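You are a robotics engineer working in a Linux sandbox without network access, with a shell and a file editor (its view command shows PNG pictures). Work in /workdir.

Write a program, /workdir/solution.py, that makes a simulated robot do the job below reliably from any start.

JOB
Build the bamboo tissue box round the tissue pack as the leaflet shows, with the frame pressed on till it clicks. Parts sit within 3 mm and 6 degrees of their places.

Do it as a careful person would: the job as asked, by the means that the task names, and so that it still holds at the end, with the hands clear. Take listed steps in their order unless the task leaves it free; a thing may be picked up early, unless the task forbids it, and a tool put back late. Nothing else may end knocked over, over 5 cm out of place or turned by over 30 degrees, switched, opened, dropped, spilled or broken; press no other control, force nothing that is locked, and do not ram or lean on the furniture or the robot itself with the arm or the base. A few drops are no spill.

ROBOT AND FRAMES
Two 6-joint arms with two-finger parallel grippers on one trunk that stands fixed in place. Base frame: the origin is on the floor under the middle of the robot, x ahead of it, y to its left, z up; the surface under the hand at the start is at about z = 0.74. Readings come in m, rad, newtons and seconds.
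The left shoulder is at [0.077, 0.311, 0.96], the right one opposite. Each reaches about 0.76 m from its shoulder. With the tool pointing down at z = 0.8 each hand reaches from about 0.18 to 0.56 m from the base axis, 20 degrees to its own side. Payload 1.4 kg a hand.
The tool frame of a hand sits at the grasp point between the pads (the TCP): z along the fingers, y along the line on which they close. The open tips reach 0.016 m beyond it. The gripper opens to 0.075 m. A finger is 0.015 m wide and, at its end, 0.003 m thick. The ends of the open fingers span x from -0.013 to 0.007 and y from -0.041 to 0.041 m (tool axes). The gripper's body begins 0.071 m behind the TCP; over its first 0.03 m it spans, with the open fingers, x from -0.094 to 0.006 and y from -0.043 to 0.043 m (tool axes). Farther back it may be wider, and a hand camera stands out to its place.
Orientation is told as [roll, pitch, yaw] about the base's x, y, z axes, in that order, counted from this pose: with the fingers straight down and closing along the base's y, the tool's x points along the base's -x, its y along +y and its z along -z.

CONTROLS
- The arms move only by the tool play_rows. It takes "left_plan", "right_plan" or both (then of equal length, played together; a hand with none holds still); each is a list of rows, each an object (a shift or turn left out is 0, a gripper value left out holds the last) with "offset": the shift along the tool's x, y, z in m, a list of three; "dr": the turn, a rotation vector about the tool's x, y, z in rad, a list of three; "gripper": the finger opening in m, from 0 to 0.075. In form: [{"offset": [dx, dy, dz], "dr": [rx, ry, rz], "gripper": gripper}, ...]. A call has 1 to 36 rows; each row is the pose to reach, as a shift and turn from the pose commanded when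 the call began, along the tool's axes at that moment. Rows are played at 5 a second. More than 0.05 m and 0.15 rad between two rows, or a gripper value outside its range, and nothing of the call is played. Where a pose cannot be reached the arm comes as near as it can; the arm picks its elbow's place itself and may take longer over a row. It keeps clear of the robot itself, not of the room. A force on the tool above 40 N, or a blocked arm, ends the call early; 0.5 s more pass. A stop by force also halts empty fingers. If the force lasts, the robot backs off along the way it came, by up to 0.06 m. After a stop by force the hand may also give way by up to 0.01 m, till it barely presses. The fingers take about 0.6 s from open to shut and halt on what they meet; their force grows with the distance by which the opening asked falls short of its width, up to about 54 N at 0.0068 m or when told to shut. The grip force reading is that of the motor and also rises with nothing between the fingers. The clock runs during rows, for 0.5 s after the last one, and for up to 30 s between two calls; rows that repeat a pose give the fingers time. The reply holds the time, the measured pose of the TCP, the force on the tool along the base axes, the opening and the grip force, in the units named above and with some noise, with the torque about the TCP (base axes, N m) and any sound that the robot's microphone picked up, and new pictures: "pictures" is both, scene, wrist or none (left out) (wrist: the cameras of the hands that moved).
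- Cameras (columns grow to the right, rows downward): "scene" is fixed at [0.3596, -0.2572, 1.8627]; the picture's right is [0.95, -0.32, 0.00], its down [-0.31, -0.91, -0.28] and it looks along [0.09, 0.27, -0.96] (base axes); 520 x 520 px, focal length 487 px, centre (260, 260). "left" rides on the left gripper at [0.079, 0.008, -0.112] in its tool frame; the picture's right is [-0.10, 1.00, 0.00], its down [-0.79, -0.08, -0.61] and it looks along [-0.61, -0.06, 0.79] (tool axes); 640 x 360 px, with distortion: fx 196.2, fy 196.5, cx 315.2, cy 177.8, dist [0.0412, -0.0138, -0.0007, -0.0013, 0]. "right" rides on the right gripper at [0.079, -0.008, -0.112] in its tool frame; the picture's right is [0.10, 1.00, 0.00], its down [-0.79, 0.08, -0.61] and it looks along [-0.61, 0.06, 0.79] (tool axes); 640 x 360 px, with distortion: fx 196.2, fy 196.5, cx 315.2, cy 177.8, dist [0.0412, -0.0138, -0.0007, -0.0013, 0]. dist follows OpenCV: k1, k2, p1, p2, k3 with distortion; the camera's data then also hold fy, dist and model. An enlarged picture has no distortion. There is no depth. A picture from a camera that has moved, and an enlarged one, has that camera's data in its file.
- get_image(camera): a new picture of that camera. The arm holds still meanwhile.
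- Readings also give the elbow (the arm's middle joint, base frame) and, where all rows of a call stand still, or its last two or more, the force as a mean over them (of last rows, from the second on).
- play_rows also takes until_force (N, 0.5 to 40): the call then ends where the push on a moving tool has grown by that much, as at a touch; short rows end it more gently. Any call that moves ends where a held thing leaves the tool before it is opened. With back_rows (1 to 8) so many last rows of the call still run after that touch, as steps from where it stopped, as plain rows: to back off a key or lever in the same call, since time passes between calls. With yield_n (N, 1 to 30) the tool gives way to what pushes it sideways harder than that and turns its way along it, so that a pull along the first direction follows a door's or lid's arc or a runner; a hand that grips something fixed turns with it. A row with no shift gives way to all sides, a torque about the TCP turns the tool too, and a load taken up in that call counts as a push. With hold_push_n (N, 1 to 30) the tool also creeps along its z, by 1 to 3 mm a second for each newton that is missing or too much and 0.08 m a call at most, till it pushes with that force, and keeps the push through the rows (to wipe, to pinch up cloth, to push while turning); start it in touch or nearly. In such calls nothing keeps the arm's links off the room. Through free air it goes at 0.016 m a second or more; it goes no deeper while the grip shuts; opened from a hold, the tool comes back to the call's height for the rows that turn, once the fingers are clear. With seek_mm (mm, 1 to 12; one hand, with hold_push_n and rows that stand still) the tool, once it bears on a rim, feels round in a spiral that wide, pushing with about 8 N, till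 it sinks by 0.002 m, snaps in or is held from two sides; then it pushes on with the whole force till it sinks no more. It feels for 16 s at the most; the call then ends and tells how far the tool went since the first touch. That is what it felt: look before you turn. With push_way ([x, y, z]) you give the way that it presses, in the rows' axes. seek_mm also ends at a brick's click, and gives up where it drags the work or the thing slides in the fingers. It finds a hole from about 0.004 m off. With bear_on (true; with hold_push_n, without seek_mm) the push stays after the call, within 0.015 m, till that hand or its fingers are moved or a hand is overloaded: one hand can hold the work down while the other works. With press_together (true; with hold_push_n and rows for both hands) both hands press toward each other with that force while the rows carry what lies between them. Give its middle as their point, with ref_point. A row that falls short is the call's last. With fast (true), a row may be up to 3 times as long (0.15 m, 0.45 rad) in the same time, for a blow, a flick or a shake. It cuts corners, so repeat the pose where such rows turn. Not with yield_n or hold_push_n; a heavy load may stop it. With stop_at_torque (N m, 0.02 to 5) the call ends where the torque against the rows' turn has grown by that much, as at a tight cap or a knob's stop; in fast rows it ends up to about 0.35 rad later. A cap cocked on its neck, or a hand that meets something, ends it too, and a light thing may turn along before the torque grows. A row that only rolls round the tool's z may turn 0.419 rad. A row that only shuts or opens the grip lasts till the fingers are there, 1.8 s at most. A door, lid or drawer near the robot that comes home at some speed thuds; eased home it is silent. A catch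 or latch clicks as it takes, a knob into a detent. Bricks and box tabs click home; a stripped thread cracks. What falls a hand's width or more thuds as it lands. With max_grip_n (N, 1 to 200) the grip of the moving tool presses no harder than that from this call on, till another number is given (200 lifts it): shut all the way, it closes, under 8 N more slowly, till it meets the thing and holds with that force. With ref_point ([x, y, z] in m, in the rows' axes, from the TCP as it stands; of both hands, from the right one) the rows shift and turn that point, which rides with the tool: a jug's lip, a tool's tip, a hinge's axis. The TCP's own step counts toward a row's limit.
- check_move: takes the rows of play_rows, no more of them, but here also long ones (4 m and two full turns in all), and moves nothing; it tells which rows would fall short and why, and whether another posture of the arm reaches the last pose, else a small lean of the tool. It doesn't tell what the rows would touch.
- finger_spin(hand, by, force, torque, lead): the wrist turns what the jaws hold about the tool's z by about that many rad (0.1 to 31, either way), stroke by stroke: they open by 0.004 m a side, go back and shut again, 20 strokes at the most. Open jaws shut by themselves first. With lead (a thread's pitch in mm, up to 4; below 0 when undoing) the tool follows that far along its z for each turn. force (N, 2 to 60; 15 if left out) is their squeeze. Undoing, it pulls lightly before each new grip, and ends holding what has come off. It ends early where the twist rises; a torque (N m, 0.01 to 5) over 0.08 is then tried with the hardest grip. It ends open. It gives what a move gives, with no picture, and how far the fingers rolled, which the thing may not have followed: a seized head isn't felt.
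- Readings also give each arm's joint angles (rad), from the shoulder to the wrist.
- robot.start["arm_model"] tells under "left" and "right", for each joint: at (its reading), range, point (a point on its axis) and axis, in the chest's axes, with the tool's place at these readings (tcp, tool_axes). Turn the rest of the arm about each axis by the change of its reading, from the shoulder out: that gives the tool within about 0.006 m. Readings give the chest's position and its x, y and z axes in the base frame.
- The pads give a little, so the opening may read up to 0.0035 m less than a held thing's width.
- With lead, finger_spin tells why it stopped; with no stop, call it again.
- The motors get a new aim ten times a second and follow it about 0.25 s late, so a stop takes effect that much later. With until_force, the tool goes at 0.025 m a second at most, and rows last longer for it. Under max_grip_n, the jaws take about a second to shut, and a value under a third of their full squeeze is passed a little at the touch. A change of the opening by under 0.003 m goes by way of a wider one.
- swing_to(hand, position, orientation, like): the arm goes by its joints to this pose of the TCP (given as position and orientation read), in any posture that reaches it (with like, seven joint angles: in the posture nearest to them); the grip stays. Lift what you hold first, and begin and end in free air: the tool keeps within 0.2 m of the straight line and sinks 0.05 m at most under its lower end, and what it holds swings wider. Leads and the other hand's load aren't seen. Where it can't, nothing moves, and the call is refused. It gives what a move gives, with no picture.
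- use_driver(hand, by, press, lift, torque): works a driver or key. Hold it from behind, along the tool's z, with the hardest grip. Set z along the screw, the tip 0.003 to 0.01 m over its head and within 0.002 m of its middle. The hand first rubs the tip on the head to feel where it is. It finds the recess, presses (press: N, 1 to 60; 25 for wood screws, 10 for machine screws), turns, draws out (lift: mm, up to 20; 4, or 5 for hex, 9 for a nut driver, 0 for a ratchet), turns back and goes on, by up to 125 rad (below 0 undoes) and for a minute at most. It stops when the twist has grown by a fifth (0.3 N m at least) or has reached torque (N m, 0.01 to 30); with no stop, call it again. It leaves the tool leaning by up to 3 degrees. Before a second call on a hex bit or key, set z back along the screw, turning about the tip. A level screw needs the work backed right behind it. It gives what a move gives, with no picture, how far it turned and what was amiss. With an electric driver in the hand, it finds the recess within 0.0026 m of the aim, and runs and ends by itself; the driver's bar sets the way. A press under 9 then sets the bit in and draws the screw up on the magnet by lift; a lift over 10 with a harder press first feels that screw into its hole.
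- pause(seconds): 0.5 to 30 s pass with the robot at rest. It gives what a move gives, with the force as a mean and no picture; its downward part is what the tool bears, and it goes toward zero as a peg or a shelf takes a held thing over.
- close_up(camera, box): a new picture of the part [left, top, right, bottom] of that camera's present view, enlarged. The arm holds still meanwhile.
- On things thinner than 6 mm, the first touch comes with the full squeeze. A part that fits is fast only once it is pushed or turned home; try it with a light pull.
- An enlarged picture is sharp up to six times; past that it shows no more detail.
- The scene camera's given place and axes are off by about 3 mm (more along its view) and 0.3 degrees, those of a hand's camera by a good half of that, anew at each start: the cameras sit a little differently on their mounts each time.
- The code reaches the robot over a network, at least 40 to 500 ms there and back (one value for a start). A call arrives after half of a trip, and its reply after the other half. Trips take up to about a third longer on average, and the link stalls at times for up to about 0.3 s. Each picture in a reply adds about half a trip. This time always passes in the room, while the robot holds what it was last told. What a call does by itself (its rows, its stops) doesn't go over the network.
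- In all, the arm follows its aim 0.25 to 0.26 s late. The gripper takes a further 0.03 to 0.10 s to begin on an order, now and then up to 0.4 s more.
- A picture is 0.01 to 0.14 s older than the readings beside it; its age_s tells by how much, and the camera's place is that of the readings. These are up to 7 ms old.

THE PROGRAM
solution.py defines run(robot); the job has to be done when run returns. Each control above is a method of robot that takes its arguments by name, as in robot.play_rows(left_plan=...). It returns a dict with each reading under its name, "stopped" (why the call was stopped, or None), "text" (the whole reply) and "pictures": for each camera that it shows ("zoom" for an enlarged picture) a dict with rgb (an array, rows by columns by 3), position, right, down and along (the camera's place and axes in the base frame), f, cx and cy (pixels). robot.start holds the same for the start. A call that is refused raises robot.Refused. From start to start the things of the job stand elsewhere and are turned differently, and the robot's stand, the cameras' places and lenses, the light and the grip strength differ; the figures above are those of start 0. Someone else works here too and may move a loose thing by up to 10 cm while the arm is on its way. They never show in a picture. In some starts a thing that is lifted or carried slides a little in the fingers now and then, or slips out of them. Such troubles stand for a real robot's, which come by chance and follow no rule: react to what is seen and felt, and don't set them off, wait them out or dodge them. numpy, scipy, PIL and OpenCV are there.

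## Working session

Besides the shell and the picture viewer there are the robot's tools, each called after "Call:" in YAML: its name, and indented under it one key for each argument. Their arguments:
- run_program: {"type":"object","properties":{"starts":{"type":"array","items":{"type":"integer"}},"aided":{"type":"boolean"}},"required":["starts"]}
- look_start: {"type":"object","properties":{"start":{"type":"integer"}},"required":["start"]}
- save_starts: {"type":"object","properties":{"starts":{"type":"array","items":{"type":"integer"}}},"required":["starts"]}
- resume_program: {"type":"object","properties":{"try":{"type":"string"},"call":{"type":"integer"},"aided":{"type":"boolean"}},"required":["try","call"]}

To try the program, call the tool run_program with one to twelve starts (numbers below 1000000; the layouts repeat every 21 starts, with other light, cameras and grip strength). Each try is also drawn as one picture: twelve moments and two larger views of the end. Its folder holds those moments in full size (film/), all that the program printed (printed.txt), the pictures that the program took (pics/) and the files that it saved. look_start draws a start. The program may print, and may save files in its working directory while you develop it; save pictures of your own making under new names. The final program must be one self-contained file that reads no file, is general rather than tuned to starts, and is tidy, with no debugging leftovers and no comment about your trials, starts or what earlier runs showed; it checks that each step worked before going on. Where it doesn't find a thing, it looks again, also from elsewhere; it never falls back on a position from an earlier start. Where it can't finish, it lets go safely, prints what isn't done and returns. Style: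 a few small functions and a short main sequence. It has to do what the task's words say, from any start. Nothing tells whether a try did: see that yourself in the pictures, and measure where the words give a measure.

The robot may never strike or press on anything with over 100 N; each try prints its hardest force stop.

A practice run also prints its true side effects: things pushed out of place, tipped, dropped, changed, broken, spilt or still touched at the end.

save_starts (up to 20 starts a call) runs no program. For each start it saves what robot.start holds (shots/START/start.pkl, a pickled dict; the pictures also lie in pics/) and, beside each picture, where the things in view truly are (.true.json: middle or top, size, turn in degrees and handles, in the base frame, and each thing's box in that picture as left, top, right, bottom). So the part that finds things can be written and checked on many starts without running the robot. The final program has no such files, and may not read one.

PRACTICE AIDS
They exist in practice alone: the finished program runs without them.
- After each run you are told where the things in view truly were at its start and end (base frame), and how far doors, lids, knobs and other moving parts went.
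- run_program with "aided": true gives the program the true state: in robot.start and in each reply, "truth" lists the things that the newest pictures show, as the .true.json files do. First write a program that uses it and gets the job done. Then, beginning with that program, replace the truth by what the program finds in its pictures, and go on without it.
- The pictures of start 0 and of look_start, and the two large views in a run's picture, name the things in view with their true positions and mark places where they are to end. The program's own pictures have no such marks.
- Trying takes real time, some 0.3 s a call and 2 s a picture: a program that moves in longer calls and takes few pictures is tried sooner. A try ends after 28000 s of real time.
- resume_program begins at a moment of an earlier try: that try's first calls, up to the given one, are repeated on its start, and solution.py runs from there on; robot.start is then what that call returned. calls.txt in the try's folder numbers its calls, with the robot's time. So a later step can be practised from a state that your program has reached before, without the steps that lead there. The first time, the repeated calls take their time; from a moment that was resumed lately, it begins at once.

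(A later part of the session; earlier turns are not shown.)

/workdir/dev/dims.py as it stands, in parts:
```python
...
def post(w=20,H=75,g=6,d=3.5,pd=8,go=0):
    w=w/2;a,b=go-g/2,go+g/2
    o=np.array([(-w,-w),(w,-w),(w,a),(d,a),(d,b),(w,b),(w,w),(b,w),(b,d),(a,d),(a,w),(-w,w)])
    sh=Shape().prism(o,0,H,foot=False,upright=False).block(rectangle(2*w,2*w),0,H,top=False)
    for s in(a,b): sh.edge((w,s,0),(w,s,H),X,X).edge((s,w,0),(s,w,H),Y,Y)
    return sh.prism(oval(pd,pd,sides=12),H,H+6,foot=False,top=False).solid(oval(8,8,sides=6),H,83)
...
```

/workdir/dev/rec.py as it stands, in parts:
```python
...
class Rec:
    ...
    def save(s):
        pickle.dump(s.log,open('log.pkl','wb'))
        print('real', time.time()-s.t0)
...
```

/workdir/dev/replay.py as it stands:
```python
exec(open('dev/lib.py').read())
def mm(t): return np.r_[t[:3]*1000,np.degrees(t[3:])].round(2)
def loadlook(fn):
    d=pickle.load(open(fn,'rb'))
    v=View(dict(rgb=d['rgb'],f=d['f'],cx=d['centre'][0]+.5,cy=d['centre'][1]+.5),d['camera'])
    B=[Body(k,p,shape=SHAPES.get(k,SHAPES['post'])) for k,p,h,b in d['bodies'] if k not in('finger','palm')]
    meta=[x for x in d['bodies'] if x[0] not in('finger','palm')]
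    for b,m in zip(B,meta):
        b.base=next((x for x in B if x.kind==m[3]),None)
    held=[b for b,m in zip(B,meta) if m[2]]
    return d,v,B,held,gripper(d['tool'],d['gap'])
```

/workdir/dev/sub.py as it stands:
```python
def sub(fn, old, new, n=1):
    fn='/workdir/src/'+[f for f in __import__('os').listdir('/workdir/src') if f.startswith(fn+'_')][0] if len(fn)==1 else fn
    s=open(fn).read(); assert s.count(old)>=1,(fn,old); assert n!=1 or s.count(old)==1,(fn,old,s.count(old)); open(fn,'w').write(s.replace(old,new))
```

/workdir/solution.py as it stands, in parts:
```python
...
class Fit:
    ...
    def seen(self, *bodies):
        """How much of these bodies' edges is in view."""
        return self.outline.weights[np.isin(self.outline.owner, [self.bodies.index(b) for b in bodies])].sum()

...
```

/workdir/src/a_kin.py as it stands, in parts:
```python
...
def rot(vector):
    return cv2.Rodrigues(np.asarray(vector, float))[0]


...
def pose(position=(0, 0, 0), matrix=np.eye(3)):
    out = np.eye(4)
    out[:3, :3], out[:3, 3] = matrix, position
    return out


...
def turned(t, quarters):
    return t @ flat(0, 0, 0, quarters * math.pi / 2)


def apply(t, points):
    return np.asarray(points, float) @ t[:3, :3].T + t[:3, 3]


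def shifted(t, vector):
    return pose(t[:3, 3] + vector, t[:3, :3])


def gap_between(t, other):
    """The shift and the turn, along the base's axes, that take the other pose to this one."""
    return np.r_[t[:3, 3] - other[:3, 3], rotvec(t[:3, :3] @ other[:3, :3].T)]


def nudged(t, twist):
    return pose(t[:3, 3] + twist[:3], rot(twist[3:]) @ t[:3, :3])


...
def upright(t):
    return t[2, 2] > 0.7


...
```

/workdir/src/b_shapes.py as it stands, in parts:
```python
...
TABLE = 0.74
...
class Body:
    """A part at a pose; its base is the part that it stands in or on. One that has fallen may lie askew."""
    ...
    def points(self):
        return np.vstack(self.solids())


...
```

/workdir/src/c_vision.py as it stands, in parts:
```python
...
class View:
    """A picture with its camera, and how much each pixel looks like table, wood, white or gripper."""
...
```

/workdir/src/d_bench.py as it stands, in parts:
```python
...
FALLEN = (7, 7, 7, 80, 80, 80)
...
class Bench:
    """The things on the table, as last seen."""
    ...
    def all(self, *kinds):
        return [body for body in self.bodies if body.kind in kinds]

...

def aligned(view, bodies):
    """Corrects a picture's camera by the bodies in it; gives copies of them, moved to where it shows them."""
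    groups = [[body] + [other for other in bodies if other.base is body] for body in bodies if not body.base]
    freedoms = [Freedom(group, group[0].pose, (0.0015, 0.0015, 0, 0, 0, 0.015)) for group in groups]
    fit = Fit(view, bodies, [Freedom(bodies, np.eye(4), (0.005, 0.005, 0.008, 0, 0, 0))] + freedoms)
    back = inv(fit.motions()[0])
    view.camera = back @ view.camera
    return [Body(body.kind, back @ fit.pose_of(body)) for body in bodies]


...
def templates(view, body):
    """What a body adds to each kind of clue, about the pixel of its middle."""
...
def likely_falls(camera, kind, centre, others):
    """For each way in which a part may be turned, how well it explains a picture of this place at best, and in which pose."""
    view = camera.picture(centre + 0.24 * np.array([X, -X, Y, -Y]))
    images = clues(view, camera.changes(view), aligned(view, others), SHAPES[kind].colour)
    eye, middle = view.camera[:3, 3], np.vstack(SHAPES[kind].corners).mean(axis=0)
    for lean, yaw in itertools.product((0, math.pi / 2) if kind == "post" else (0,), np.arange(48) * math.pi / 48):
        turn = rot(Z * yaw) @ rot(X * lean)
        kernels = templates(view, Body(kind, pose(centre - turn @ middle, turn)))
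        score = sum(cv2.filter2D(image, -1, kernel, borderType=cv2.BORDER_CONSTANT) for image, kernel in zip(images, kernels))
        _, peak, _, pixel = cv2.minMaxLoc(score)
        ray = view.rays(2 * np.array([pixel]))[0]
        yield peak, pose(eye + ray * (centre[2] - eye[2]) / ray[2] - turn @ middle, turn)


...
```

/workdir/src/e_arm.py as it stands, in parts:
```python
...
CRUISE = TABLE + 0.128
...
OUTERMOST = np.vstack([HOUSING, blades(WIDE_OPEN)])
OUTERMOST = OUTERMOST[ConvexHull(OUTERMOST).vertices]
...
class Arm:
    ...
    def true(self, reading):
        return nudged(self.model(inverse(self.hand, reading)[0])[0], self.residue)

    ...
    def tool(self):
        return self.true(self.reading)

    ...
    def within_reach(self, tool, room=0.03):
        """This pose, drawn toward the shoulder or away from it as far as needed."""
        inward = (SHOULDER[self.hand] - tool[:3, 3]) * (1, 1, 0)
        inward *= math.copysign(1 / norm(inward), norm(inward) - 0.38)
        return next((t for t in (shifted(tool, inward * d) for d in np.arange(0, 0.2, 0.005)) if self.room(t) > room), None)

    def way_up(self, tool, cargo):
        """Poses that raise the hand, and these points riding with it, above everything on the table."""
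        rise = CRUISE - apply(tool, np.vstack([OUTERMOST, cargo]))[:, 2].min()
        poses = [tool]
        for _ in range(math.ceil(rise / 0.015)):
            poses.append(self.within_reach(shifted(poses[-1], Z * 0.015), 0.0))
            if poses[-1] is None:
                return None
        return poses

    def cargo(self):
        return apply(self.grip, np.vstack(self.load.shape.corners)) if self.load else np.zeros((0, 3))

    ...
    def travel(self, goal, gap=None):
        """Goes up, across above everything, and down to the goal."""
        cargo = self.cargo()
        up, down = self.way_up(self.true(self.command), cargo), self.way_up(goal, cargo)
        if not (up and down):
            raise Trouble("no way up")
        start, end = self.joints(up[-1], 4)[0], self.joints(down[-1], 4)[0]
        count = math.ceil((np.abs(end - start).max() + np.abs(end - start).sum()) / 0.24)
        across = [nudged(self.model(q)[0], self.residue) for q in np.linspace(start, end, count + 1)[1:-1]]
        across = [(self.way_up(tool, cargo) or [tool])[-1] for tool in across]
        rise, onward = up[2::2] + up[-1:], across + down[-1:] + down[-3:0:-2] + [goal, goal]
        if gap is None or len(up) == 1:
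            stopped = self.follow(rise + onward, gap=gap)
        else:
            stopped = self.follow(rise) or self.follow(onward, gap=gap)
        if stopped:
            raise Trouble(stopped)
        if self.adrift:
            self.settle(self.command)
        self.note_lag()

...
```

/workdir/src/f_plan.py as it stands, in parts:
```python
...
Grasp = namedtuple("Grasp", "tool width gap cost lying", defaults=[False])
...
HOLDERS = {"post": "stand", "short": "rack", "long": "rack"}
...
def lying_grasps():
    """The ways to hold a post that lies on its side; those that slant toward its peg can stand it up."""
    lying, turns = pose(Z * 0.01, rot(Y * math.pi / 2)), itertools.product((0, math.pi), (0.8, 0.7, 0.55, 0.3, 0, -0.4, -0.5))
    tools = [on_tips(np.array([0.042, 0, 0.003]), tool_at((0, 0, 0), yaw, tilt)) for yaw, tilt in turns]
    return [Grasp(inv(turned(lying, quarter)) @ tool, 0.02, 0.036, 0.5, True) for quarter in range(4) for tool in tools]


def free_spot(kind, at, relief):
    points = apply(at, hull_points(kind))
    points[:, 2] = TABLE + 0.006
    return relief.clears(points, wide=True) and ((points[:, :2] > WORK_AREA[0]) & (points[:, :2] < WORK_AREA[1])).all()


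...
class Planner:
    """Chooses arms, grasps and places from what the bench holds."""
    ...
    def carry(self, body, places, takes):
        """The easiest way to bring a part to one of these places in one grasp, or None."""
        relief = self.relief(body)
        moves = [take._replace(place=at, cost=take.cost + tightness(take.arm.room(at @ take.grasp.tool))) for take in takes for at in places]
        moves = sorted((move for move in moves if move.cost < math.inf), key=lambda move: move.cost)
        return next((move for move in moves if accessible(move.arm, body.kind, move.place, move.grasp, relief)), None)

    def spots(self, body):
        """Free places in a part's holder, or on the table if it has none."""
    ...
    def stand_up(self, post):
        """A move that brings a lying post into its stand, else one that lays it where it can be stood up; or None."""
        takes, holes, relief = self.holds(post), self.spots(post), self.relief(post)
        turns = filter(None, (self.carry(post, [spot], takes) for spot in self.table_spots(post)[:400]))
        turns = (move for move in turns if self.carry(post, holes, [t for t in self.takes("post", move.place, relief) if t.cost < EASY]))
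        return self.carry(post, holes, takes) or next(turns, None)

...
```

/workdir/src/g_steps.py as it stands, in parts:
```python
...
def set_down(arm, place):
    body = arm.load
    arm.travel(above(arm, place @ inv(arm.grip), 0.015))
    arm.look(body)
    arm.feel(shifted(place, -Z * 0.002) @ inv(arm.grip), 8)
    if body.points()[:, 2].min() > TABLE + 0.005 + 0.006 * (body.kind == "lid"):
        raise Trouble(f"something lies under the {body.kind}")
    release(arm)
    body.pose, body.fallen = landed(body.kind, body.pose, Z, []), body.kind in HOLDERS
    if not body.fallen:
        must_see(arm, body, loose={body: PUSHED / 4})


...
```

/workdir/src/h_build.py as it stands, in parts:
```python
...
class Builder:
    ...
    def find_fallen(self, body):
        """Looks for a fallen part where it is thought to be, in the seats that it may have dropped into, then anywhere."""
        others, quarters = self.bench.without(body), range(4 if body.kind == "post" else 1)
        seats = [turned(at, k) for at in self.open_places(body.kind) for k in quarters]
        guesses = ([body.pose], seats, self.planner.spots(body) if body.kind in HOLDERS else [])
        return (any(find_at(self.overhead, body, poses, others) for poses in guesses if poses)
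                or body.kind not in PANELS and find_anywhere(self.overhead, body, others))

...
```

View /tmp/a.jpg

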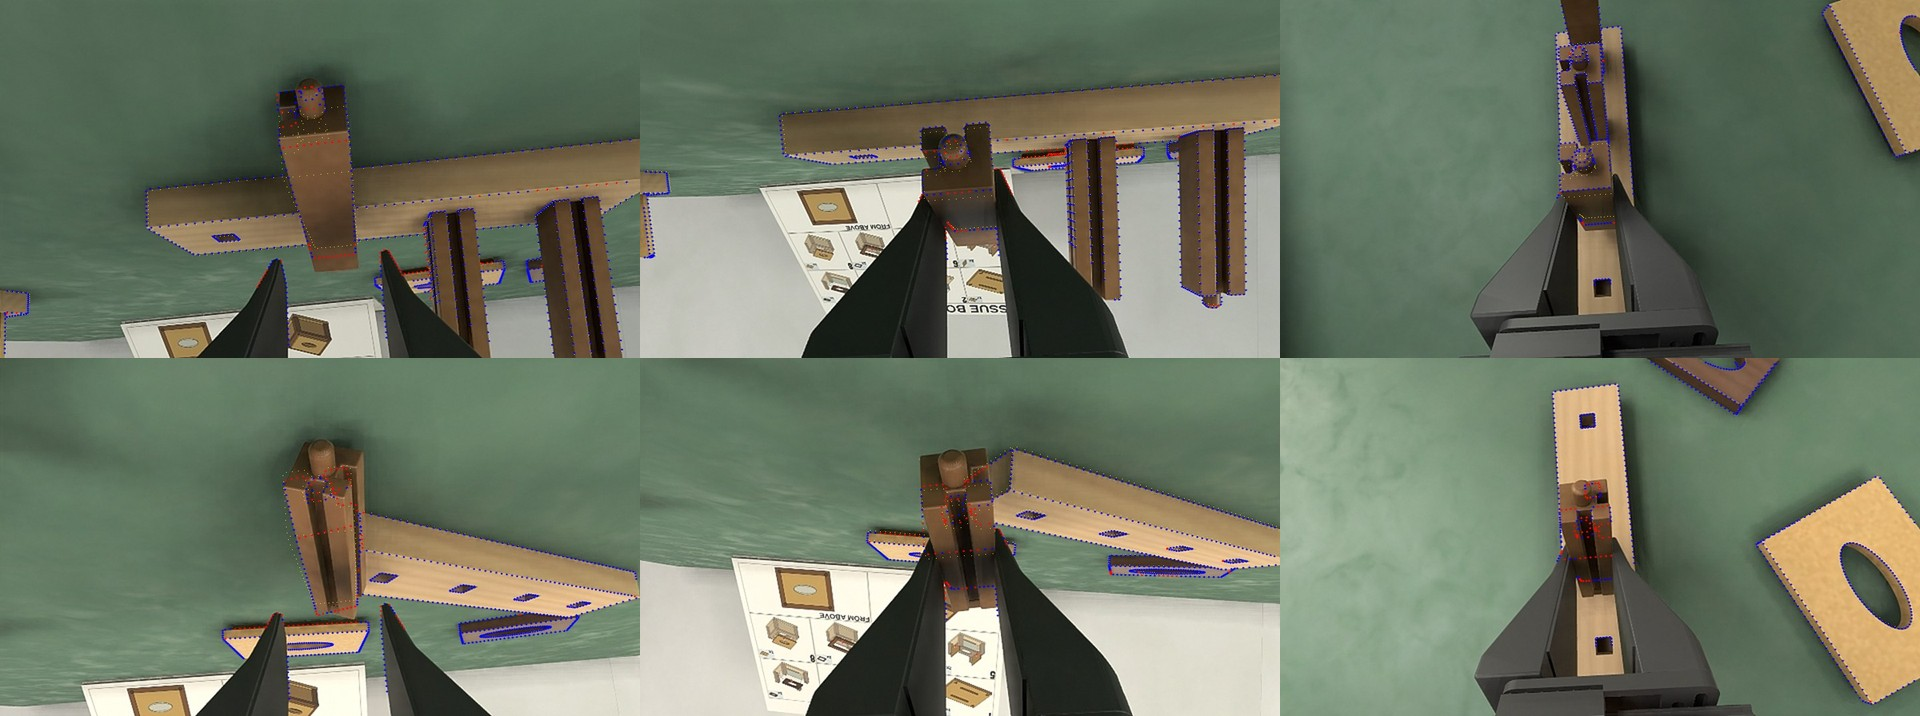

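```bash
cd /workdir && cat > dev/t_fall2.py <<'EOF'
exec(open('dev/replay.py').read())
import builtins
def print(*a): pass
def mkview(d): return View(dict(rgb=d['rgb'],f=d['f'],cx=d['centre'][0]+.5,cy=d['centre'][1]+.5),d['camera'].copy())
class Cam(Overhead):
    def __init__(s,d): s.first,s.view,s.z=mkview(d['first']),mkview(d['view']),d['zooms']
    def picture(s,pts):
        best=None
        for z in s.z:
            z=dict(z,camera=pose(s.view.camera[:3,3],z['camera'][:3,:3])); size=np.array(z['rgb'].shape[1::-1])
            loc=apply(inv(z['camera']),pts); px=z['centre']+z['f']*loc[:,:2]/loc[:,2:]
            ok=((px>-60)&(px<size+60)).all(); key=(ok,z['f'] if ok else -norm(px.mean(0)-size/2)-z['f']/10)
            if best is None or key>best[0]: best=(key,z)
        return mkview(best[1])
def load(f):
    d=pickle.load(open(f,'rb')); B=[Body(k,p,fallen=fl) for k,p,b,fl,me in d['bodies']]
    for b,m in zip(B,d['bodies']): b.base=next((x for x in B if x.kind==m[2]),None)
    body=[b for b,m in zip(B,d['bodies']) if m[4]][0]
    return d,Cam(d),body,[b for b in B if b is not body]
if __name__=='__main__' and len(sys.argv)>1:
  ims=[]
  for f in sys.argv[1:]:
    d,cam,body,others=load(f'runs/{f}.pkl'); c=np.array(d['truth']['centre']); ms=[]
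    for centre in np.array(list(itertools.product((0.36, 0.66), (-0.36, 0, 0.36), (TABLE + 0.03,)))): ms+=likely_falls(cam,'post',centre,others)
    ms.sort(key=lambda m:-m[0]); seen=[]
    builtins.print(f,c,d['truth']['tilt'])
    for s,at in ms:
        m=apply(at,Z*.0365)
        if len(seen)<7 and all(norm(m-o)>.015 or u!=upright(at) for o,u in seen): seen.append((m,upright(at))); builtins.print('  ',round(s,1),upright(at),((m-c)*1000).round())
    ims.append(Image.fromarray(d['zooms'][-1]['rgb']).resize((500,500)))
  o=Image.new('RGB',(500*len(ims),500))
  for i,m in enumerate(ims): o.paste(m,(500*i,0))
  o.save('/tmp/a.jpg',quality=90)
EOF
export OMP_NUM_THREADS=1 OPENBLAS_NUM_THREADS=1; python3 dev/t_fall2.py 035_start6/fall05 035_start0/fall04 035_start4/fall03
```

```text
035_start6/fall05 [0.445 0.262 0.796] 12
   18.0 False [-118. -305.  -26.]
   16.8 False [ 431. -331.  -26.]
   16.8 False [ 402. -134.  -26.]
   14.3 True [ 403. -143.  -37.]
   14.2 False [ 416. -337.  -26.]
   14.0 False [ 447. -345.  -26.]
   13.2 True [ 405. -124.  -37.]
035_start0/fall04 [0.37  0.088 0.786] 0
   35.9 False [ -39. -107.  -16.]
   19.9 False [538. -75. -16.]
   19.8 True [  2.   6. -27.]
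   17.8 False [524. -81. -16.]
   16.2 False [  1. -10. -16.]
   14.6 False [ -26. -100.  -16.]
   14.6 False [ -55. -125.  -16.]
035_start4/fall03 [0.49  0.288 0.786] 0
   30.3 False [ 19.   9. -16.]
   29.8 False [-164. -323.  -16.]
   29.8 True [ 10.  -0. -27.]
   26.1 False [302. -38. -16.]
   21.2 False [ 336. -236.  -16.]
   20.5 False [ 319. -235.  -16.]
   19.2 False [-146. -314.  -16.]
```

View /tmp/a.jpg

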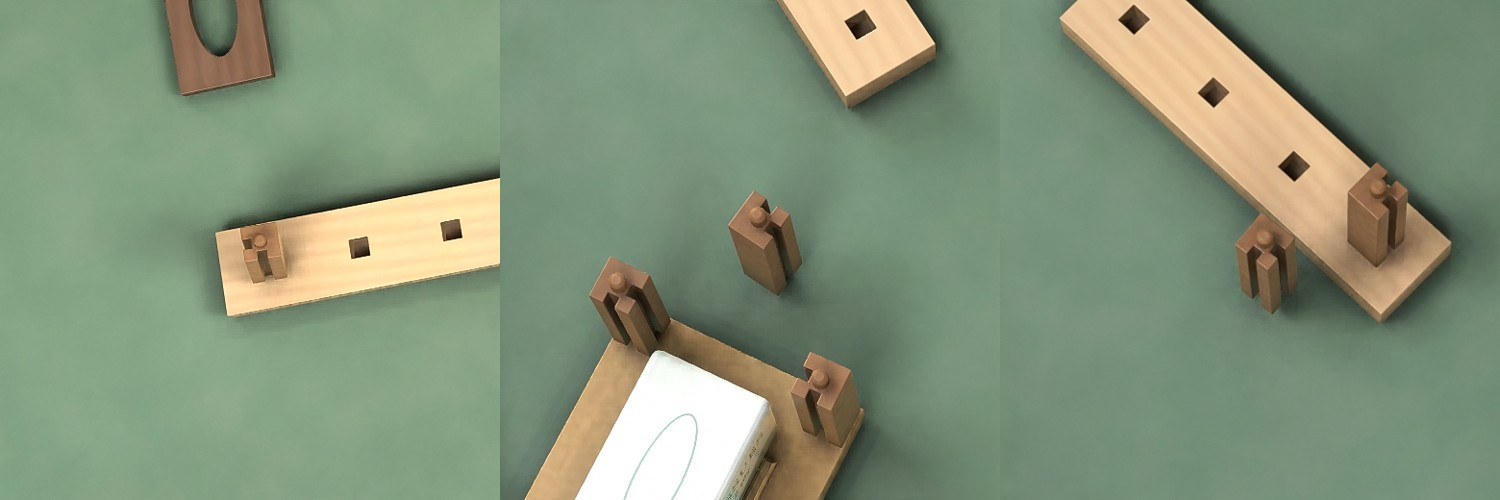

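```bash
cd /workdir && grep -B16 "FALL 4 " runs/035_start0/out.txt | grep -v "^    #" | cut -c1-150;  grep -B18 "FALL 3 " runs/035_start4/out.txt | grep -v "^    #"| cut -c1-150
```

```text
   find_at post [(0.53, 11), (0.19, 1), (0.49, 11), (0.48, 12)]
   find_at post [(0.34, 20), (0.38, 20), (0.29, 17), (0.24, 16), (0.19, 6), (0.21, 6), (0.2, 6), (0.17, 6), (0.19, 6), (0.2, 6), (0.2, 5), (0.19, 6), 
grooves [0.48 0.56 0.54 0.43] [0.18 0.25 0.22 0.26]
grooves [0.31 0.5  0.46 0.42] [0.11 0.32 0.25 0.13]
   anywhere post 35.9 0.56 [303.77 -40.31 772.85] False
grooves [0.35 0.38 0.4  0.38] [0.24 0.33 0.44 0.4 ]
   anywhere post 19.8 0.4 [379.64  90.72 749.3 ] True
grooves [0.26 0.24 0.28 0.24] [0.08 0.09 0.13 0.08]
grooves [0.24 0.25 0.25 0.28] [0.07 0.16 0.09 0.07]
   anywhere post 18.5 0.28 [321.56 -56.53 771.78] False
grooves [0.21 0.21 0.2  0.22] [0.1  0.   0.01 0.12]
grooves [0.23 0.26 0.25 0.26] [0.16 0.14 0.05 0.07]
   anywhere post 16.2 0.26 [376.68 118.52 746.86] False
grooves [0.57 0.46 0.33 0.35] [0.02 0.03 0.12 0.07]
grooves [0.33 0.42 0.46 0.57] [0.32 0.17 0.03 0.18]
   anywhere post 14.6 0.57 [289.55 -66.18 790.39] False
FALL 4 False true [370.  88. 786.] tilt 0 sep 62 err [-7. -8.  0.] from drop 10
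still plate 0.94 [ 0.2  0.1  0.  -0.  -0.   0.1]
   find_at post [(0.9, 15)]
   find_at post [(0.17, 7), (0.18, 4), (0.23, 5), (0.18, 6), (0.39, 6), (0.37, 6), (0.31, 3), (0.34, 3)]
   find_at post [(0.24, 7), (0.25, 9), (0.29, 9), (0.26, 8), (0.14, 5), (0.23, 6), (0.26, 6), (0.2, 6), (0.21, 6), (0.24, 6), (0.26, 6), (0.21, 5)]
grooves [0.28 0.36 0.33 0.26] [0.06 0.5  0.33 0.12]
grooves [0.24 0.33 0.28 0.26] [0.35 0.46 0.05 0.17]
   anywhere post 30.3 0.36 [489.6  275.85 748.97] False
grooves [0.39 0.31 0.41 0.49] [0.06 0.15 0.1  0.02]
grooves [0.4  0.35 0.27 0.29] [0.09 0.02 0.03 0.22]
   anywhere post 29.8 0.41 [301.6  -63.77 761.07] False
grooves [0.45 0.49 0.4  0.4 ] [0.34 0.52 0.35 0.29]
   anywhere post 29.8 0.49 [491.11 284.33 752.11] True
grooves [0.4  0.37 0.39 0.42] [0.   0.06 0.1  0.09]
grooves [0.38 0.37 0.38 0.41] [0.06 0.02 0.05 0.  ]
   anywhere post 26.1 0.42 [801.04 210.89 753.47] False
grooves [0.35 0.33 0.3  0.33] [0.38 0.49 0.27 0.36]
grooves [0.3  0.3  0.32 0.33] [0.27 0.27 0.49 0.43]
   anywhere post 20.6 0.33 [789.27 297.14 748.79] False
FALL 3 False true [490. 288. 786.] tilt 0 sep 61 err [ -7. -21.   0.] from drop 21
```

```bash
cd /workdir && python3 - <<'EOF'
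exec(open('dev/sub.py').read())
sub('d','''def aligned(view, bodies):''','''def askew(post, holes):
    """Poses in which a post may have come to stand at the nearest of these holes: on its rim, or leaning in it."""
    hole = min(holes, key=lambda at: norm(gap_between(at, post.pose) / FALLEN))
    ways = [rot(Z * k * math.pi / 4) @ X for k in range(8)]
    stances = ((0.006, 0.01, 0), (0.013, 0.01, 0), (0, 0.002, 0.2))
    return [hole @ pose(way * out + Z * up, rot(way * lean)) for way in ways for out, up, lean in stances]


def aligned(view, bodies):''')
sub('h','''        guesses = ([body.pose], seats, self.planner.spots(body) if body.kind in HOLDERS else [])
''','''        homes = self.planner.spots(body) if body.kind in HOLDERS else []
        guesses = ([body.pose], seats, homes, askew(body, seats + homes) if body.kind == "post" else [])
''')
sub('d','''        turn = rot(Z * yaw) @ rot(X * lean)
        kernels = templates(view, Body(kind, pose(centre - turn @ middle, turn)))
''','''        turn = rot(Z * yaw) @ rot(X * lean)
        spot = centre + Z * (turn @ middle)[2]
        kernels = templates(view, Body(kind, pose(spot - turn @ middle, turn)))
''')
sub('d','pose(eye + ray * (centre[2] - eye[2])','pose(eye + ray * (spot[2] - eye[2])')
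sub('d','''    for centre in np.array(list(itertools.product((0.36, 0.66), (-0.36, 0, 0.36), (TABLE + 0.03,)))):
        matches += likely_falls(camera, body.kind, centre, others)
''','''    for x, y in [body.pose[:2, 3], *itertools.product((0.36, 0.66), (-0.36, 0, 0.36))]:
        matches += likely_falls(camera, body.kind, np.array([x, y, TABLE + 0.015]), others)
''')
sub('f','''    return [Grasp(inv(turned(lying, quarter)) @ tool, 0.02, 0.036, 0.5, True) for''','''    return [Grasp(inv(turned(lying, quarter)) @ tool, 0.02, 0.036, 0.6 + 0.15 * tool[2, 2], True) for''')
sub('f','''        """A move that brings a lying post into its stand, else one that lays it where it can be stood up; or None."""''',
'''        """A move that brings a post from the bare table into its stand, else one that lays it where that can be done; or None."""''')
sub('f','''        return self.carry(post, holes, takes) or next(turns, None)''','''        level = all(arm.load is not post for arm in self.arms) and free_spot("post", post.pose, relief)
        return level and self.carry(post, holes, takes) or next(turns, None)''')
sub('g','''    if body.points()[:, 2].min() > TABLE + 0.005 + 0.006 * (body.kind == "lid"):''','''    if body.points()[:, 2].min() > TABLE + {"lid": 0.011, "post": 0.016}.get(body.kind, 0.005):''')
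sub('e','''    def way_up(self, tool, cargo):
        """Poses that raise the hand, and these points riding with it, above everything on the table."""
        rise = CRUISE - apply(tool, np.vstack([OUTERMOST, cargo]))[:, 2].min()
        poses = [tool]
        for _ in range(math.ceil(rise / 0.015)):
            poses.append(self.within_reach(shifted(poses[-1], Z * 0.015), 0.0))
''','''    def way_up(self, tool, cargo, righting=0.0):
        """Poses that raise the hand, and these points riding with it, above everything on the table; each may right it by a share."""
        rise = CRUISE - apply(tool, np.vstack([OUTERMOST, cargo]))[:, 2].min()
        poses = [tool]
        for _ in range(math.ceil(rise / 0.015)):
            poses.append(self.within_reach(nudged(poses[-1], np.r_[Z * 0.015, righting * np.cross(Z, poses[-1][:3, 2])]), 0.0))
''')
sub('e','''        cargo = self.cargo()
        up, down = self.way_up(self.true(self.command), cargo), self.way_up(goal, cargo)
''','''        tool, cargo = self.true(self.command), self.cargo()
        up, down = (self.way_up(end, cargo) or self.way_up(end, cargo, 0.08) for end in (tool, goal))
''')
EOF
cat > dev/t_fall3.py <<'EOF'
import sys; A=sys.argv[1:]; del sys.argv[1:]
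exec(open('dev/t_fall2.py').read())
seen=set()
for f in sorted(glob.glob(f'runs/{A[1]}*/fall*.pkl')):
    d=pickle.load(open(f,'rb')); key=(f[:-10],tuple(d['truth']['centre']))
    if key in seen: continue
    seen.add(key)
    if len(seen)%2!=int(A[0]): continue
    d,cam,body,others=load(f); c=np.array(d['truth']['centre'])
    if d['truth']['tilt']==0 and c[2]==.794: continue
    b=Builder.__new__(Builder); b.bench=Bench(); b.bench.bodies=others+[body]; b.overhead=cam; b.arms=[]; b.planner=Planner(b.bench,[])
    r=b.find_fallen(body); builtins.print(f,r,d['truth']['tilt'],c[2],((apply(body.pose,Z*.0365)-c)*1000).round(),round(math.degrees(math.acos(min(1,body.pose[2,2])))))
EOF
export OMP_NUM_THREADS=1 OPENBLAS_NUM_THREADS=1; python3 dev/t_fall3.py 0 035 & python3 dev/t_fall3.py 1 035; wait
```

```text
runs/035_start0/fall04.pkl True 0 0.786 [ -41. -102.  -14.] 90
runs/035_start1/fall02.pkl True 109 0.761 [ -78. -232.    5.] 90
runs/035_start10/fall04.pkl True 90 0.75 [-6. -5.  0.] 90
runs/035_start11/fall04.pkl True 103 0.759 [ 3.  5. -9.] 90
runs/035_start2/fall04.pkl True 104 0.762 [  5.   2. -12.] 90
runs/035_start4/fall03.pkl True 0 0.786 [  0. -10.   1.] 0
runs/035_start5/fall01.pkl True 90 0.768 [3. 3. 0.] 90
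runs/035_start6/fall05.pkl False 12 0.796 [-4.  4.  9.] 0
runs/035_start7/fall05.pkl True 90 0.75 [-5. -8.  0.] 90
runs/035_start9/fall03.pkl True 100 0.756 [-7.  3. -6.] 90
runs/035_start0/fall01.pkl True 90 0.75 [5. 4. 0.] 90
runs/035_start0/fall03.pkl True 90 0.75 [5. 3. 0.] 90
runs/035_start10/fall03.pkl True 0 0.786 [ -9. -12.   1.] 0
runs/035_start2/fall03.pkl True 90 0.75 [6. 3. 0.] 90
runs/035_start2/fall05.pkl True 90 0.768 [5. 3. 0.] 90
runs/035_start3/fall02.pkl True 90 0.75 [3. 3. 0.] 90
runs/035_start4/fall02.pkl False 90 0.75 [ 47. -20.  37.] 0
runs/035_start4/fall06.pkl True 0 0.787 [-0. -9. -0.] 0
runs/035_start5/fall07.pkl True 90 0.768 [ 2.  2. -0.] 90
runs/035_start6/fall03.pkl True 90 0.75 [-3. -5.  0.] 90
runs/035_start7/fall01.pkl True 100 0.756 [-2. -8. -6.] 90
runs/035_start7/fall03.pkl True 98 0.755 [-4. -8. -5.] 90
runs/035_start8/fall04.pkl True 90 0.75 [ 3. -2.  0.] 90
```

```bash
cd /workdir && ls && wc -l src/*.py && cat src/d_bench.py
```

```text
__pycache__
build.sh
dev
final.sh
pics
runs
shots
solution.py
src
start0
util.py
   134 src/a_kin.py
   224 src/b_shapes.py
   258 src/c_vision.py
   362 src/d_bench.py
   335 src/e_arm.py
   261 src/f_plan.py
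   252 src/g_steps.py
   259 src/h_build.py
    19 src/z_run.py
  2104 total


# ---------------------------------------------------------------- what lies where on the table

NEAR_CORNER, FAR_CORNER = np.array([0.1, -0.76]), np.array([0.96, 0.76])
CELL = 0.002
GRID = tuple(((FAR_CORNER - NEAR_CORNER) / CELL).round().astype(int))
SLACK = {"post": (0.3, 0.3, 0, 5, 5, 25), "short": (1.5, 0.5, 0, 20, 0, 5), "long": (1.5, 0.5, 0, 20, 0, 5)}
FALLEN = (7, 7, 7, 80, 80, 80)
PANELS = ("short", "long")
LOOSE = ("frame", "lid", "stand", "rack", "board", "plate", "pack")
Match = namedtuple("Match", "support pose notches")


class Trouble(Exception):
    """A step did not go as planned."""


def cells(points):
    return np.clip(((points[..., :2] - NEAR_CORNER) / CELL).round().astype(int), 0, np.array(GRID) - 1)


def paint(image, indices, value):
    cv2.fillConvexPoly(image, cv2.convexHull(indices[:, ::-1].astype(np.int32)), value)


def grown(image, width):
    size = 2 * round(width / CELL) + 1
    return cv2.dilate(image, cv2.getStructuringElement(cv2.MORPH_ELLIPSE, (size, size)))


def slack(body):
    """How far a body may lie from where it was last seen: shifts and turns along its own axes."""
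    return np.array(FALLEN if body.fallen else SLACK.get(body.kind, (1.2, 1.2, 0, 0, 0, 12))) / 1000


def levelled(at, height=TABLE):
    return flat(*at[:2, 3], height, yaw_of(at))


def as_packed(kind, at):
    """A thing as it comes with the kit, with the parts that stand in it."""
    body = Body(kind, at)
    if kind == "stand":
        return [body] + [Body("post", at @ flat(x / 1000, 0, 0.018), body) for x in STAND_PLACES]
    if kind == "rack":
        kinds = ("short", "short", "long", "long")
        return [body] + [Body(k, at @ flat(0, y / 1000, 0.006), body) for k, y in zip(kinds, RACK_PLACES)]
    return [body]


def moved_to(group, at):
    motion = at @ inv(group[0].pose)
    return [Body(body.kind, motion @ body.pose) for body in group]


def shadow(view, points):
    """Where the camera sees these points against the table."""
    eye = view.camera[:3, 3]
    return eye + (points - eye) * (TABLE - eye[2]) / (points[:, 2:] - eye[2])


def plan_view(view):
    """The picture's colours, laid out on the table's grid."""
    spots = np.dstack([*(np.indices(GRID) * CELL + NEAR_CORNER[:, None, None]), np.full(GRID, TABLE)])
    pixels = view.project(spots)
    return sample(view.colours, pixels) * view.inside(pixels, 0)[..., None].astype(np.float32)


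def likely_poses(view, colours, group, count=3):
    """The poses at which the group's silhouette best matches the plan view."""
    start, half = group[0].pose, 80
    contrast = np.maximum(colours[..., WOOD], colours[..., WHITE] * (len(group) > 1)) - colours[..., GREEN]
    if group[0].shape.colour == WHITE:
        contrast = colours[..., WHITE] - colours[..., GREEN]
    found = []
    for yaw in np.arange(-12, 12) * math.pi / 24:
        at = pose(start[:3, 3], rot(Z * yaw) @ start[:3, :3])
        inner = np.zeros((2 * half + 1,) * 2, np.float32)
        for body in moved_to(group, at):
            for solid in body.solids():
                paint(inner, ((shadow(view, solid) - at[:3, 3])[:, :2] / CELL).round() + half, 1)
        rim = grown(inner, 0.008) - inner
        score = cv2.filter2D(contrast, -1, inner / inner.sum() - rim / rim.sum(), borderType=cv2.BORDER_CONSTANT)
        for _ in range(count):
            cell = np.array(np.unravel_index(score.argmax(), GRID))
            found.append((score.max(), pose((*(cell * CELL + NEAR_CORNER), at[2, 3]), at[:3, :3])))
            cv2.circle(score, (int(cell[1]), int(cell[0])), 25, -9, -1)
    best = []
    for score, at in sorted(found, key=lambda pair: -pair[0]):
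        if score > 0.6 and len(best) < count and all(norm(at[:3, 3] - other[:3, 3]) > 0.04 for other in best):
            best.append(at)
    return best


def box_round(pixels, size, least, aspect=1.0):
    """A part of a picture that holds these pixels, to be enlarged."""
    low, high = np.clip(pixels.min(axis=0), 0, size), np.clip(pixels.max(axis=0), 0, size)
    extent = np.minimum(max(least, *((high - low) * (1, aspect))) / np.array([1, aspect]), size)
    corner = np.clip((low + high - extent) / 2, 0, size - extent)
    return [int(v) for v in (*corner, *(corner + extent))]


def fit_group(view, group, others, shift, turn):
    """Fits a thing and what stands in it to a picture; gives the share of its edges found, and its parts' poses."""
    middle = pose(group[0].pose[:3, 3])
    scale = Freedom(group, middle, np.r_[0.006 * (middle - view.camera)[:3, 3], 0, 0, 0][:, None])
    whole = Freedom(group, middle, (shift, shift, 0, 0, 0, turn))
    fit = Fit(view, group + others, [scale, whole] + [Freedom([body], body.pose, slack(body)) for body in group[1:]])
    return fit.support(*group), [inv(fit.motions()[0]) @ fit.pose_of(body) for body in group]


class Relief:
    """The heights of some bodies over the table's grid, with a narrow and with a wide margin round them."""

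    def __init__(self, bodies):
        heights = np.full(GRID, TABLE, np.float32)
        for solid in sorted((solid for body in bodies for solid in body.solids()), key=lambda s: s[:, 2].max()):
            paint(heights, cells(solid), float(solid[:, 2].max()))
        self.narrow, self.wide = grown(heights, 0.002), grown(heights, 0.008) + 0.005

    def clears(self, points, wide=False):
        rows, columns = cells(points).T
        return bool((points[:, 2] > (self.wide if wide else self.narrow)[rows, columns]).all())


class Overhead:
    """The fixed camera."""

    def __init__(self, robot):
        self.robot, self.view, self.first = robot, None, None

    def overview(self):
        self.view = View(self.robot.get_image(camera="scene")["pictures"]["scene"])
        self.first = self.first or self.view
        return self.view

    def changes(self, view):
        """For each pixel of a close-up, whether anything has changed about there since the first picture."""
        change = cv2.dilate(ramp(norm(self.view.tint - self.first.tint, axis=2), 0.12, 0.25), np.ones((5, 5)))
        pixels = np.indices(view.size[::-1])[::-1].reshape(2, -1).T
        return sample(change, self.view.project(view.camera[:3, 3] + view.rays(pixels)).reshape(*view.size[::-1], 2))

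    def picture(self, points):
        pixels = self.view.project(points)
        box = box_round(np.vstack([pixels - 8, pixels + 8]), self.view.size, max(88, 0.2 * self.view.f))
        return View(self.robot.close_up(camera="scene", box=box)["pictures"]["zoom"])


class Bench:
    """The things on the table, as last seen."""

    def __init__(self):
        self.bodies = []

    def all(self, *kinds):
        return [body for body in self.bodies if body.kind in kinds]

    def group(self, body):
        return [body] + [other for other in self.bodies if other.base is body]

    def without(self, *bodies):
        return [body for body in self.bodies if body not in bodies]

    def shift(self, body, at):
        motion = at @ inv(body.pose)
        for member in self.group(body):
            member.pose = motion @ member.pose

    def drop(self, body):
        """Takes a part to have fallen straight down on what lies under it."""
        body.pose, body.base, body.fallen = landed(body.kind, body.pose, Z, self.without(body)), None, True

    def rest(self, body, sight):
        """Moves a fallen part along the line of sight to where it would rest, if it was seen about there."""
        at = landed(body.kind, body.pose, sight, self.without(body))
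        if np.abs(Body(body.kind, at).points() - body.points()).max() < 0.0045:
            body.pose, body.fallen = at, at[2, 3] > TABLE + 0.001 or not upright(at)

    def search(self, camera, view, colours, group):
        """Looks for a group all over the table; gives the close-up in which it was found, or None."""
        others, known, kind, trials = self.without(*group), group[0] in self.bodies, group[0].kind, []
        quarters, halves = (0, 1) if kind in ("rack", "board") else (0,), (0, 2) if kind == "rack" and not known else (0,)
        skips = (0, -0.055, 0.055) if kind == "stand" else (0,)
        for at in likely_poses(view, colours, moved_to(group, levelled(group[0].pose))):
            trials += [fit_group(view, moved_to(group, turned(at, k) @ pose(X * skip)), others, 0.006, 0.08) for k in quarters for skip in skips]
            if max(support for support, _ in trials) > 0.8:
                break
        for rough, (at, *_) in sorted(trials, key=lambda trial: -trial[0])[:2]:
            near = camera.picture(np.vstack([body.points() for body in moved_to(group, at)]))
            fits = [fit_group(near, moved_to(group, turned(at, k)), others, 0.003, 0.04) for k in halves]
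            support, poses = max(fits, key=lambda trial: trial[0])
            print("search", kind, np.round([t[0] for t in trials], 2), np.round([t[0] for t in fits], 2))  # DEBUG
            if support + max(0, rough - 0.8) > 0.68:
                for body, at in zip(group, [guessed.pose for guessed in moved_to(group, poses[0])] if known else poses):
                    body.pose = at
                return near
        return None

    def survey(self, camera, kinds):
        """Finds those of these things that are not yet known or have been moved; gives the kinds still missing."""
        view = camera.overview()
        colours, sought, missing = plan_view(view), [], []
        blank_out(view, colours, [body for body in self.bodies if (body.base or body).kind not in kinds and body.pose[2, 3] < TABLE + 0.02])
        for kind in kinds:
            known = self.all(kind)
            if not known:
                sought.append(as_packed(kind, flat(0.5, 0, TABLE)))
            else:
                group = self.group(known[0])
                support, poses = fit_group(view, group, self.without(*group), 0.003, 0.03)
                print("still", kind, round(support, 2), mm(gap_between(poses[0], group[0].pose)))  # DEBUG
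                if support > (0.75 if len(group) == 1 else 0.6) and norm(gap_between(poses[0], group[0].pose)[:3]) < 0.005:
                    blank_out(view, colours, group)
                else:
                    sought.append(group)
        for group in sought:
            near = self.search(camera, view, colours, group)
            if near is None:
                missing.append(group[0].kind)
                continue
            blank_out(view, colours, group)
            if group[0] not in self.bodies:
                self.bodies += group
                for post in [body for body in group if body.kind == "post"]:
                    post.pose = find_grooves(near, post, self.without(post)).pose
        return missing


def blank_out(view, colours, bodies):
    for body in bodies:
        for solid in body.solids():
            paint(colours, cells(shadow(view, solid)), (0, 0, 0, 1))


def fit_alone(view, body, at, others):
    """Fits a part to a picture from this pose; for a post it also tells how well the notches in its ends were found."""
    guess = Body(body.kind, at)
    fit = Fit(view, [guess] + others, [Freedom([guess], at, slack(body))])
    x, y, z = np.abs(apply(inv(at), fit.rest) * 1000 - Z * 37.5).T
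    notches = (np.minimum(x, y) < 2.8) & (np.abs(z - 37.5) < 0.1)
    return Match(fit.support(guess), fit.pose_of(guess), fit.support(guess, among=notches))


def find_grooves(view, post, others, trust=0.0):
    """The best match of all the ways in which a post can face; the way assumed so far starts with this much trust."""
    best = []
    for end in [post.pose] if upright(post.pose) else [post.pose, post.pose @ pose(Z * 0.075, rot(X * math.pi))]:
        matches = [fit_alone(view, post, turned(end, quarter), others) for quarter in range(4)]
        print("grooves", np.round([m.support for m in matches], 2), np.round([m.notches for m in matches], 2))  # DEBUG
        best.append(max(matches, key=lambda match: match.support / 2 + match.notches + trust * (match is matches[0])))
    return max(best, key=lambda match: match.support)


# ---------------------------------------------------------------- parts that have fallen


def landed(kind, at, way, others):
    """Where a part lies once it has come down along this line on its nearest face, far enough to be borne under its middle."""
    axes, box, heights = np.vstack([at[:3, :3].T, -at[:3, :3].T]), hull_points(kind), Relief(others).narrow
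    lean = np.cross(axes[axes[:, 2].argmax()], Z)
    level = rot(lean * math.asin(norm(lean)) / (norm(lean) + 1e-9)) @ at[:3, :3]
    at = pose(apply(at, box.mean(axis=0)) - level @ box.mean(axis=0), level)
    levels = apply(at, box)[:, 2]
    underside = box[levels < levels.min() + 1e-4]
    for height in np.linspace(TABLE + 0.12, TABLE, 121):
        trial = shifted(at, way / way[2] * (height - levels.min()))
        borne = underside[heights[tuple(cells(apply(trial, underside)).T)] > height - 0.0005]
        if len(borne) and (np.abs(borne.mean(axis=0) - underside.mean(axis=0)) < np.ptp(underside, axis=0) / 4 + 1e-6).all():
            break
    return trial


def askew(post, holes):
    """Poses in which a post may have come to stand at the nearest of these holes: on its rim, or leaning in it."""
    hole = min(holes, key=lambda at: norm(gap_between(at, post.pose) / FALLEN))
    ways = [rot(Z * k * math.pi / 4) @ X for k in range(8)]
    stances = ((0.006, 0.01, 0), (0.013, 0.01, 0), (0, 0.002, 0.2))
    return [hole @ pose(way * out + Z * up, rot(way * lean)) for way in ways for out, up, lean in stances]


def aligned(view, bodies):
    """Corrects a picture's camera by the bodies in it; gives copies of them, moved to where it shows them."""
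    groups = [[body] + [other for other in bodies if other.base is body] for body in bodies if not body.base]
    freedoms = [Freedom(group, group[0].pose, (0.0015, 0.0015, 0, 0, 0, 0.015)) for group in groups]
    fit = Fit(view, bodies, [Freedom(bodies, np.eye(4), (0.005, 0.005, 0.008, 0, 0, 0))] + freedoms)
    back = inv(fit.motions()[0])
    view.camera = back @ view.camera
    return [Body(body.kind, back @ fit.pose_of(body)) for body in bodies]


def clues(view, changes, bodies, colour):
    """What is new in a picture and not due to the bodies: edges, as cosine and sine of their doubled angle, and patches of a colour."""
    down, right = np.gradient(view.tint, axis=(0, 1))
    edges = ((right + 1j * down) ** 2).sum(axis=2)
    edges *= changes * cv2.dilate(view.colours[..., colour], np.ones((3, 3))) / (np.abs(edges) + 0.002)
    edges = np.dstack([edges.real, edges.imag])
    for pixel in view.project(Outline(view, bodies).points):
        cv2.circle(edges, pixel.round().astype(int), 3, (0, 0), -1)
    edges, colours = cv2.pyrDown(edges), cv2.pyrDown(view.colours)
    pixels = 2 * np.indices(edges.shape[:2])[::-1].reshape(2, -1).T
    due = cast(view.camera[:3, 3], view.rays(pixels), bodies)[1].reshape(edges.shape[:2])
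    return edges[..., 0], edges[..., 1], colours[..., colour] * np.where(due == colour, 1, 1.6).astype(np.float32) - 1


def templates(view, body):
    """What a body adds to each kind of clue, about the pixel of its middle."""
    outline, middle = Outline(view, [body]), view.project(body.points().mean(axis=0))
    half = int(np.abs(view.project(body.points()) - middle).max() / 2) + 2
    edges, patch = np.zeros((2 * half + 1,) * 2, np.complex64), np.zeros((2 * half + 1,) * 2, np.float32)
    offsets = ((view.project(outline.points) - middle) / 2).round().astype(int) + half
    np.add.at(edges, tuple(offsets.T[::-1]), (outline.normals @ (1, 1j)) ** 2 * outline.weights)
    for solid in body.solids():
        paint(patch, ((view.project(solid) - middle) / 2).round()[:, ::-1] + half, 1)
    return edges.real, edges.imag, patch * float(outline.weights.sum() / patch.sum() / 2)


def likely_falls(camera, kind, centre, others):
    """For each way in which a part may be turned, how well it explains a picture of this place at best, and in which pose."""
    view = camera.picture(centre + 0.24 * np.array([X, -X, Y, -Y]))
    images = clues(view, camera.changes(view), aligned(view, others), SHAPES[kind].colour)
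    eye, middle = view.camera[:3, 3], np.vstack(SHAPES[kind].corners).mean(axis=0)
    for lean, yaw in itertools.product((0, math.pi / 2) if kind == "post" else (0,), np.arange(48) * math.pi / 48):
        turn = rot(Z * yaw) @ rot(X * lean)
        spot = centre + Z * (turn @ middle)[2]
        kernels = templates(view, Body(kind, pose(spot - turn @ middle, turn)))
        score = sum(cv2.filter2D(image, -1, kernel, borderType=cv2.BORDER_CONSTANT) for image, kernel in zip(images, kernels))
        _, peak, _, pixel = cv2.minMaxLoc(score)
        ray = view.rays(2 * np.array([pixel]))[0]
        yield peak, pose(eye + ray * (spot[2] - eye[2]) / ray[2] - turn @ middle, turn)


def find_at(camera, body, poses, others):
    """Tells whether a fallen part lies at one of these poses, and if so puts it there."""
    view = camera.picture(np.vstack([Body(body.kind, at).points() for at in poses]))
    others = aligned(view, others)
    fits = [(fit_alone(view, body, at, others), at) for at in poses]
    print("   find_at", body.kind, [(round(float(m.support), 2), round(float(norm((m.pose - at)[:3, 3]) * 1000))) for m, at in fits])  # DEBUG
    fits = [(match.support, at) for match, at in fits if match.support > 0.75 and norm((match.pose - at)[:2, 3]) < 0.01]
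    if fits:
        body.pose = max(fits, key=lambda fit: fit[0])[1]
    return bool(fits)


def find_anywhere(camera, body, others):
    """Looks all over the table for a fallen part, and closely at the likeliest places; tells whether it was found."""
    matches, tried, guess, best = [], [], Body(body.kind, body.pose, fallen=True), 0.64
    for x, y in [body.pose[:2, 3], *itertools.product((0.36, 0.66), (-0.36, 0, 0.36))]:
        matches += likely_falls(camera, body.kind, np.array([x, y, TABLE + 0.015]), others)
    for _, at in sorted((match for match in matches if match[1][0, 3] < 0.81), key=lambda match: -match[0]):
        if len(tried) < 5 and best < 0.85 and all(norm(gap_between(at, other) / (0.02, 0.02, 1, 1, 1, 1.6)) > 1 for other in tried):
            tried.append(at)
            view = camera.picture(Body(body.kind, at).points())
            around = aligned(view, others)
            sight = apply(at, hull_points(body.kind)).mean(axis=0) - view.camera[:3, 3]
            support, guess.pose = fit_alone(view, guess, landed(body.kind, at, sight, around), around)[:2]
            if body.kind == "post":
                support, guess.pose = find_grooves(view, guess, around)[:2]
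            print("   anywhere", body.kind, round(_, 1), round(support, 2), guess.pose[:3, 3] * 1000, upright(guess.pose))  # DEBUG
            if support > best:
                best, body.pose = support, landed(body.kind, guess.pose, sight, around)
    return best > 0.64
```

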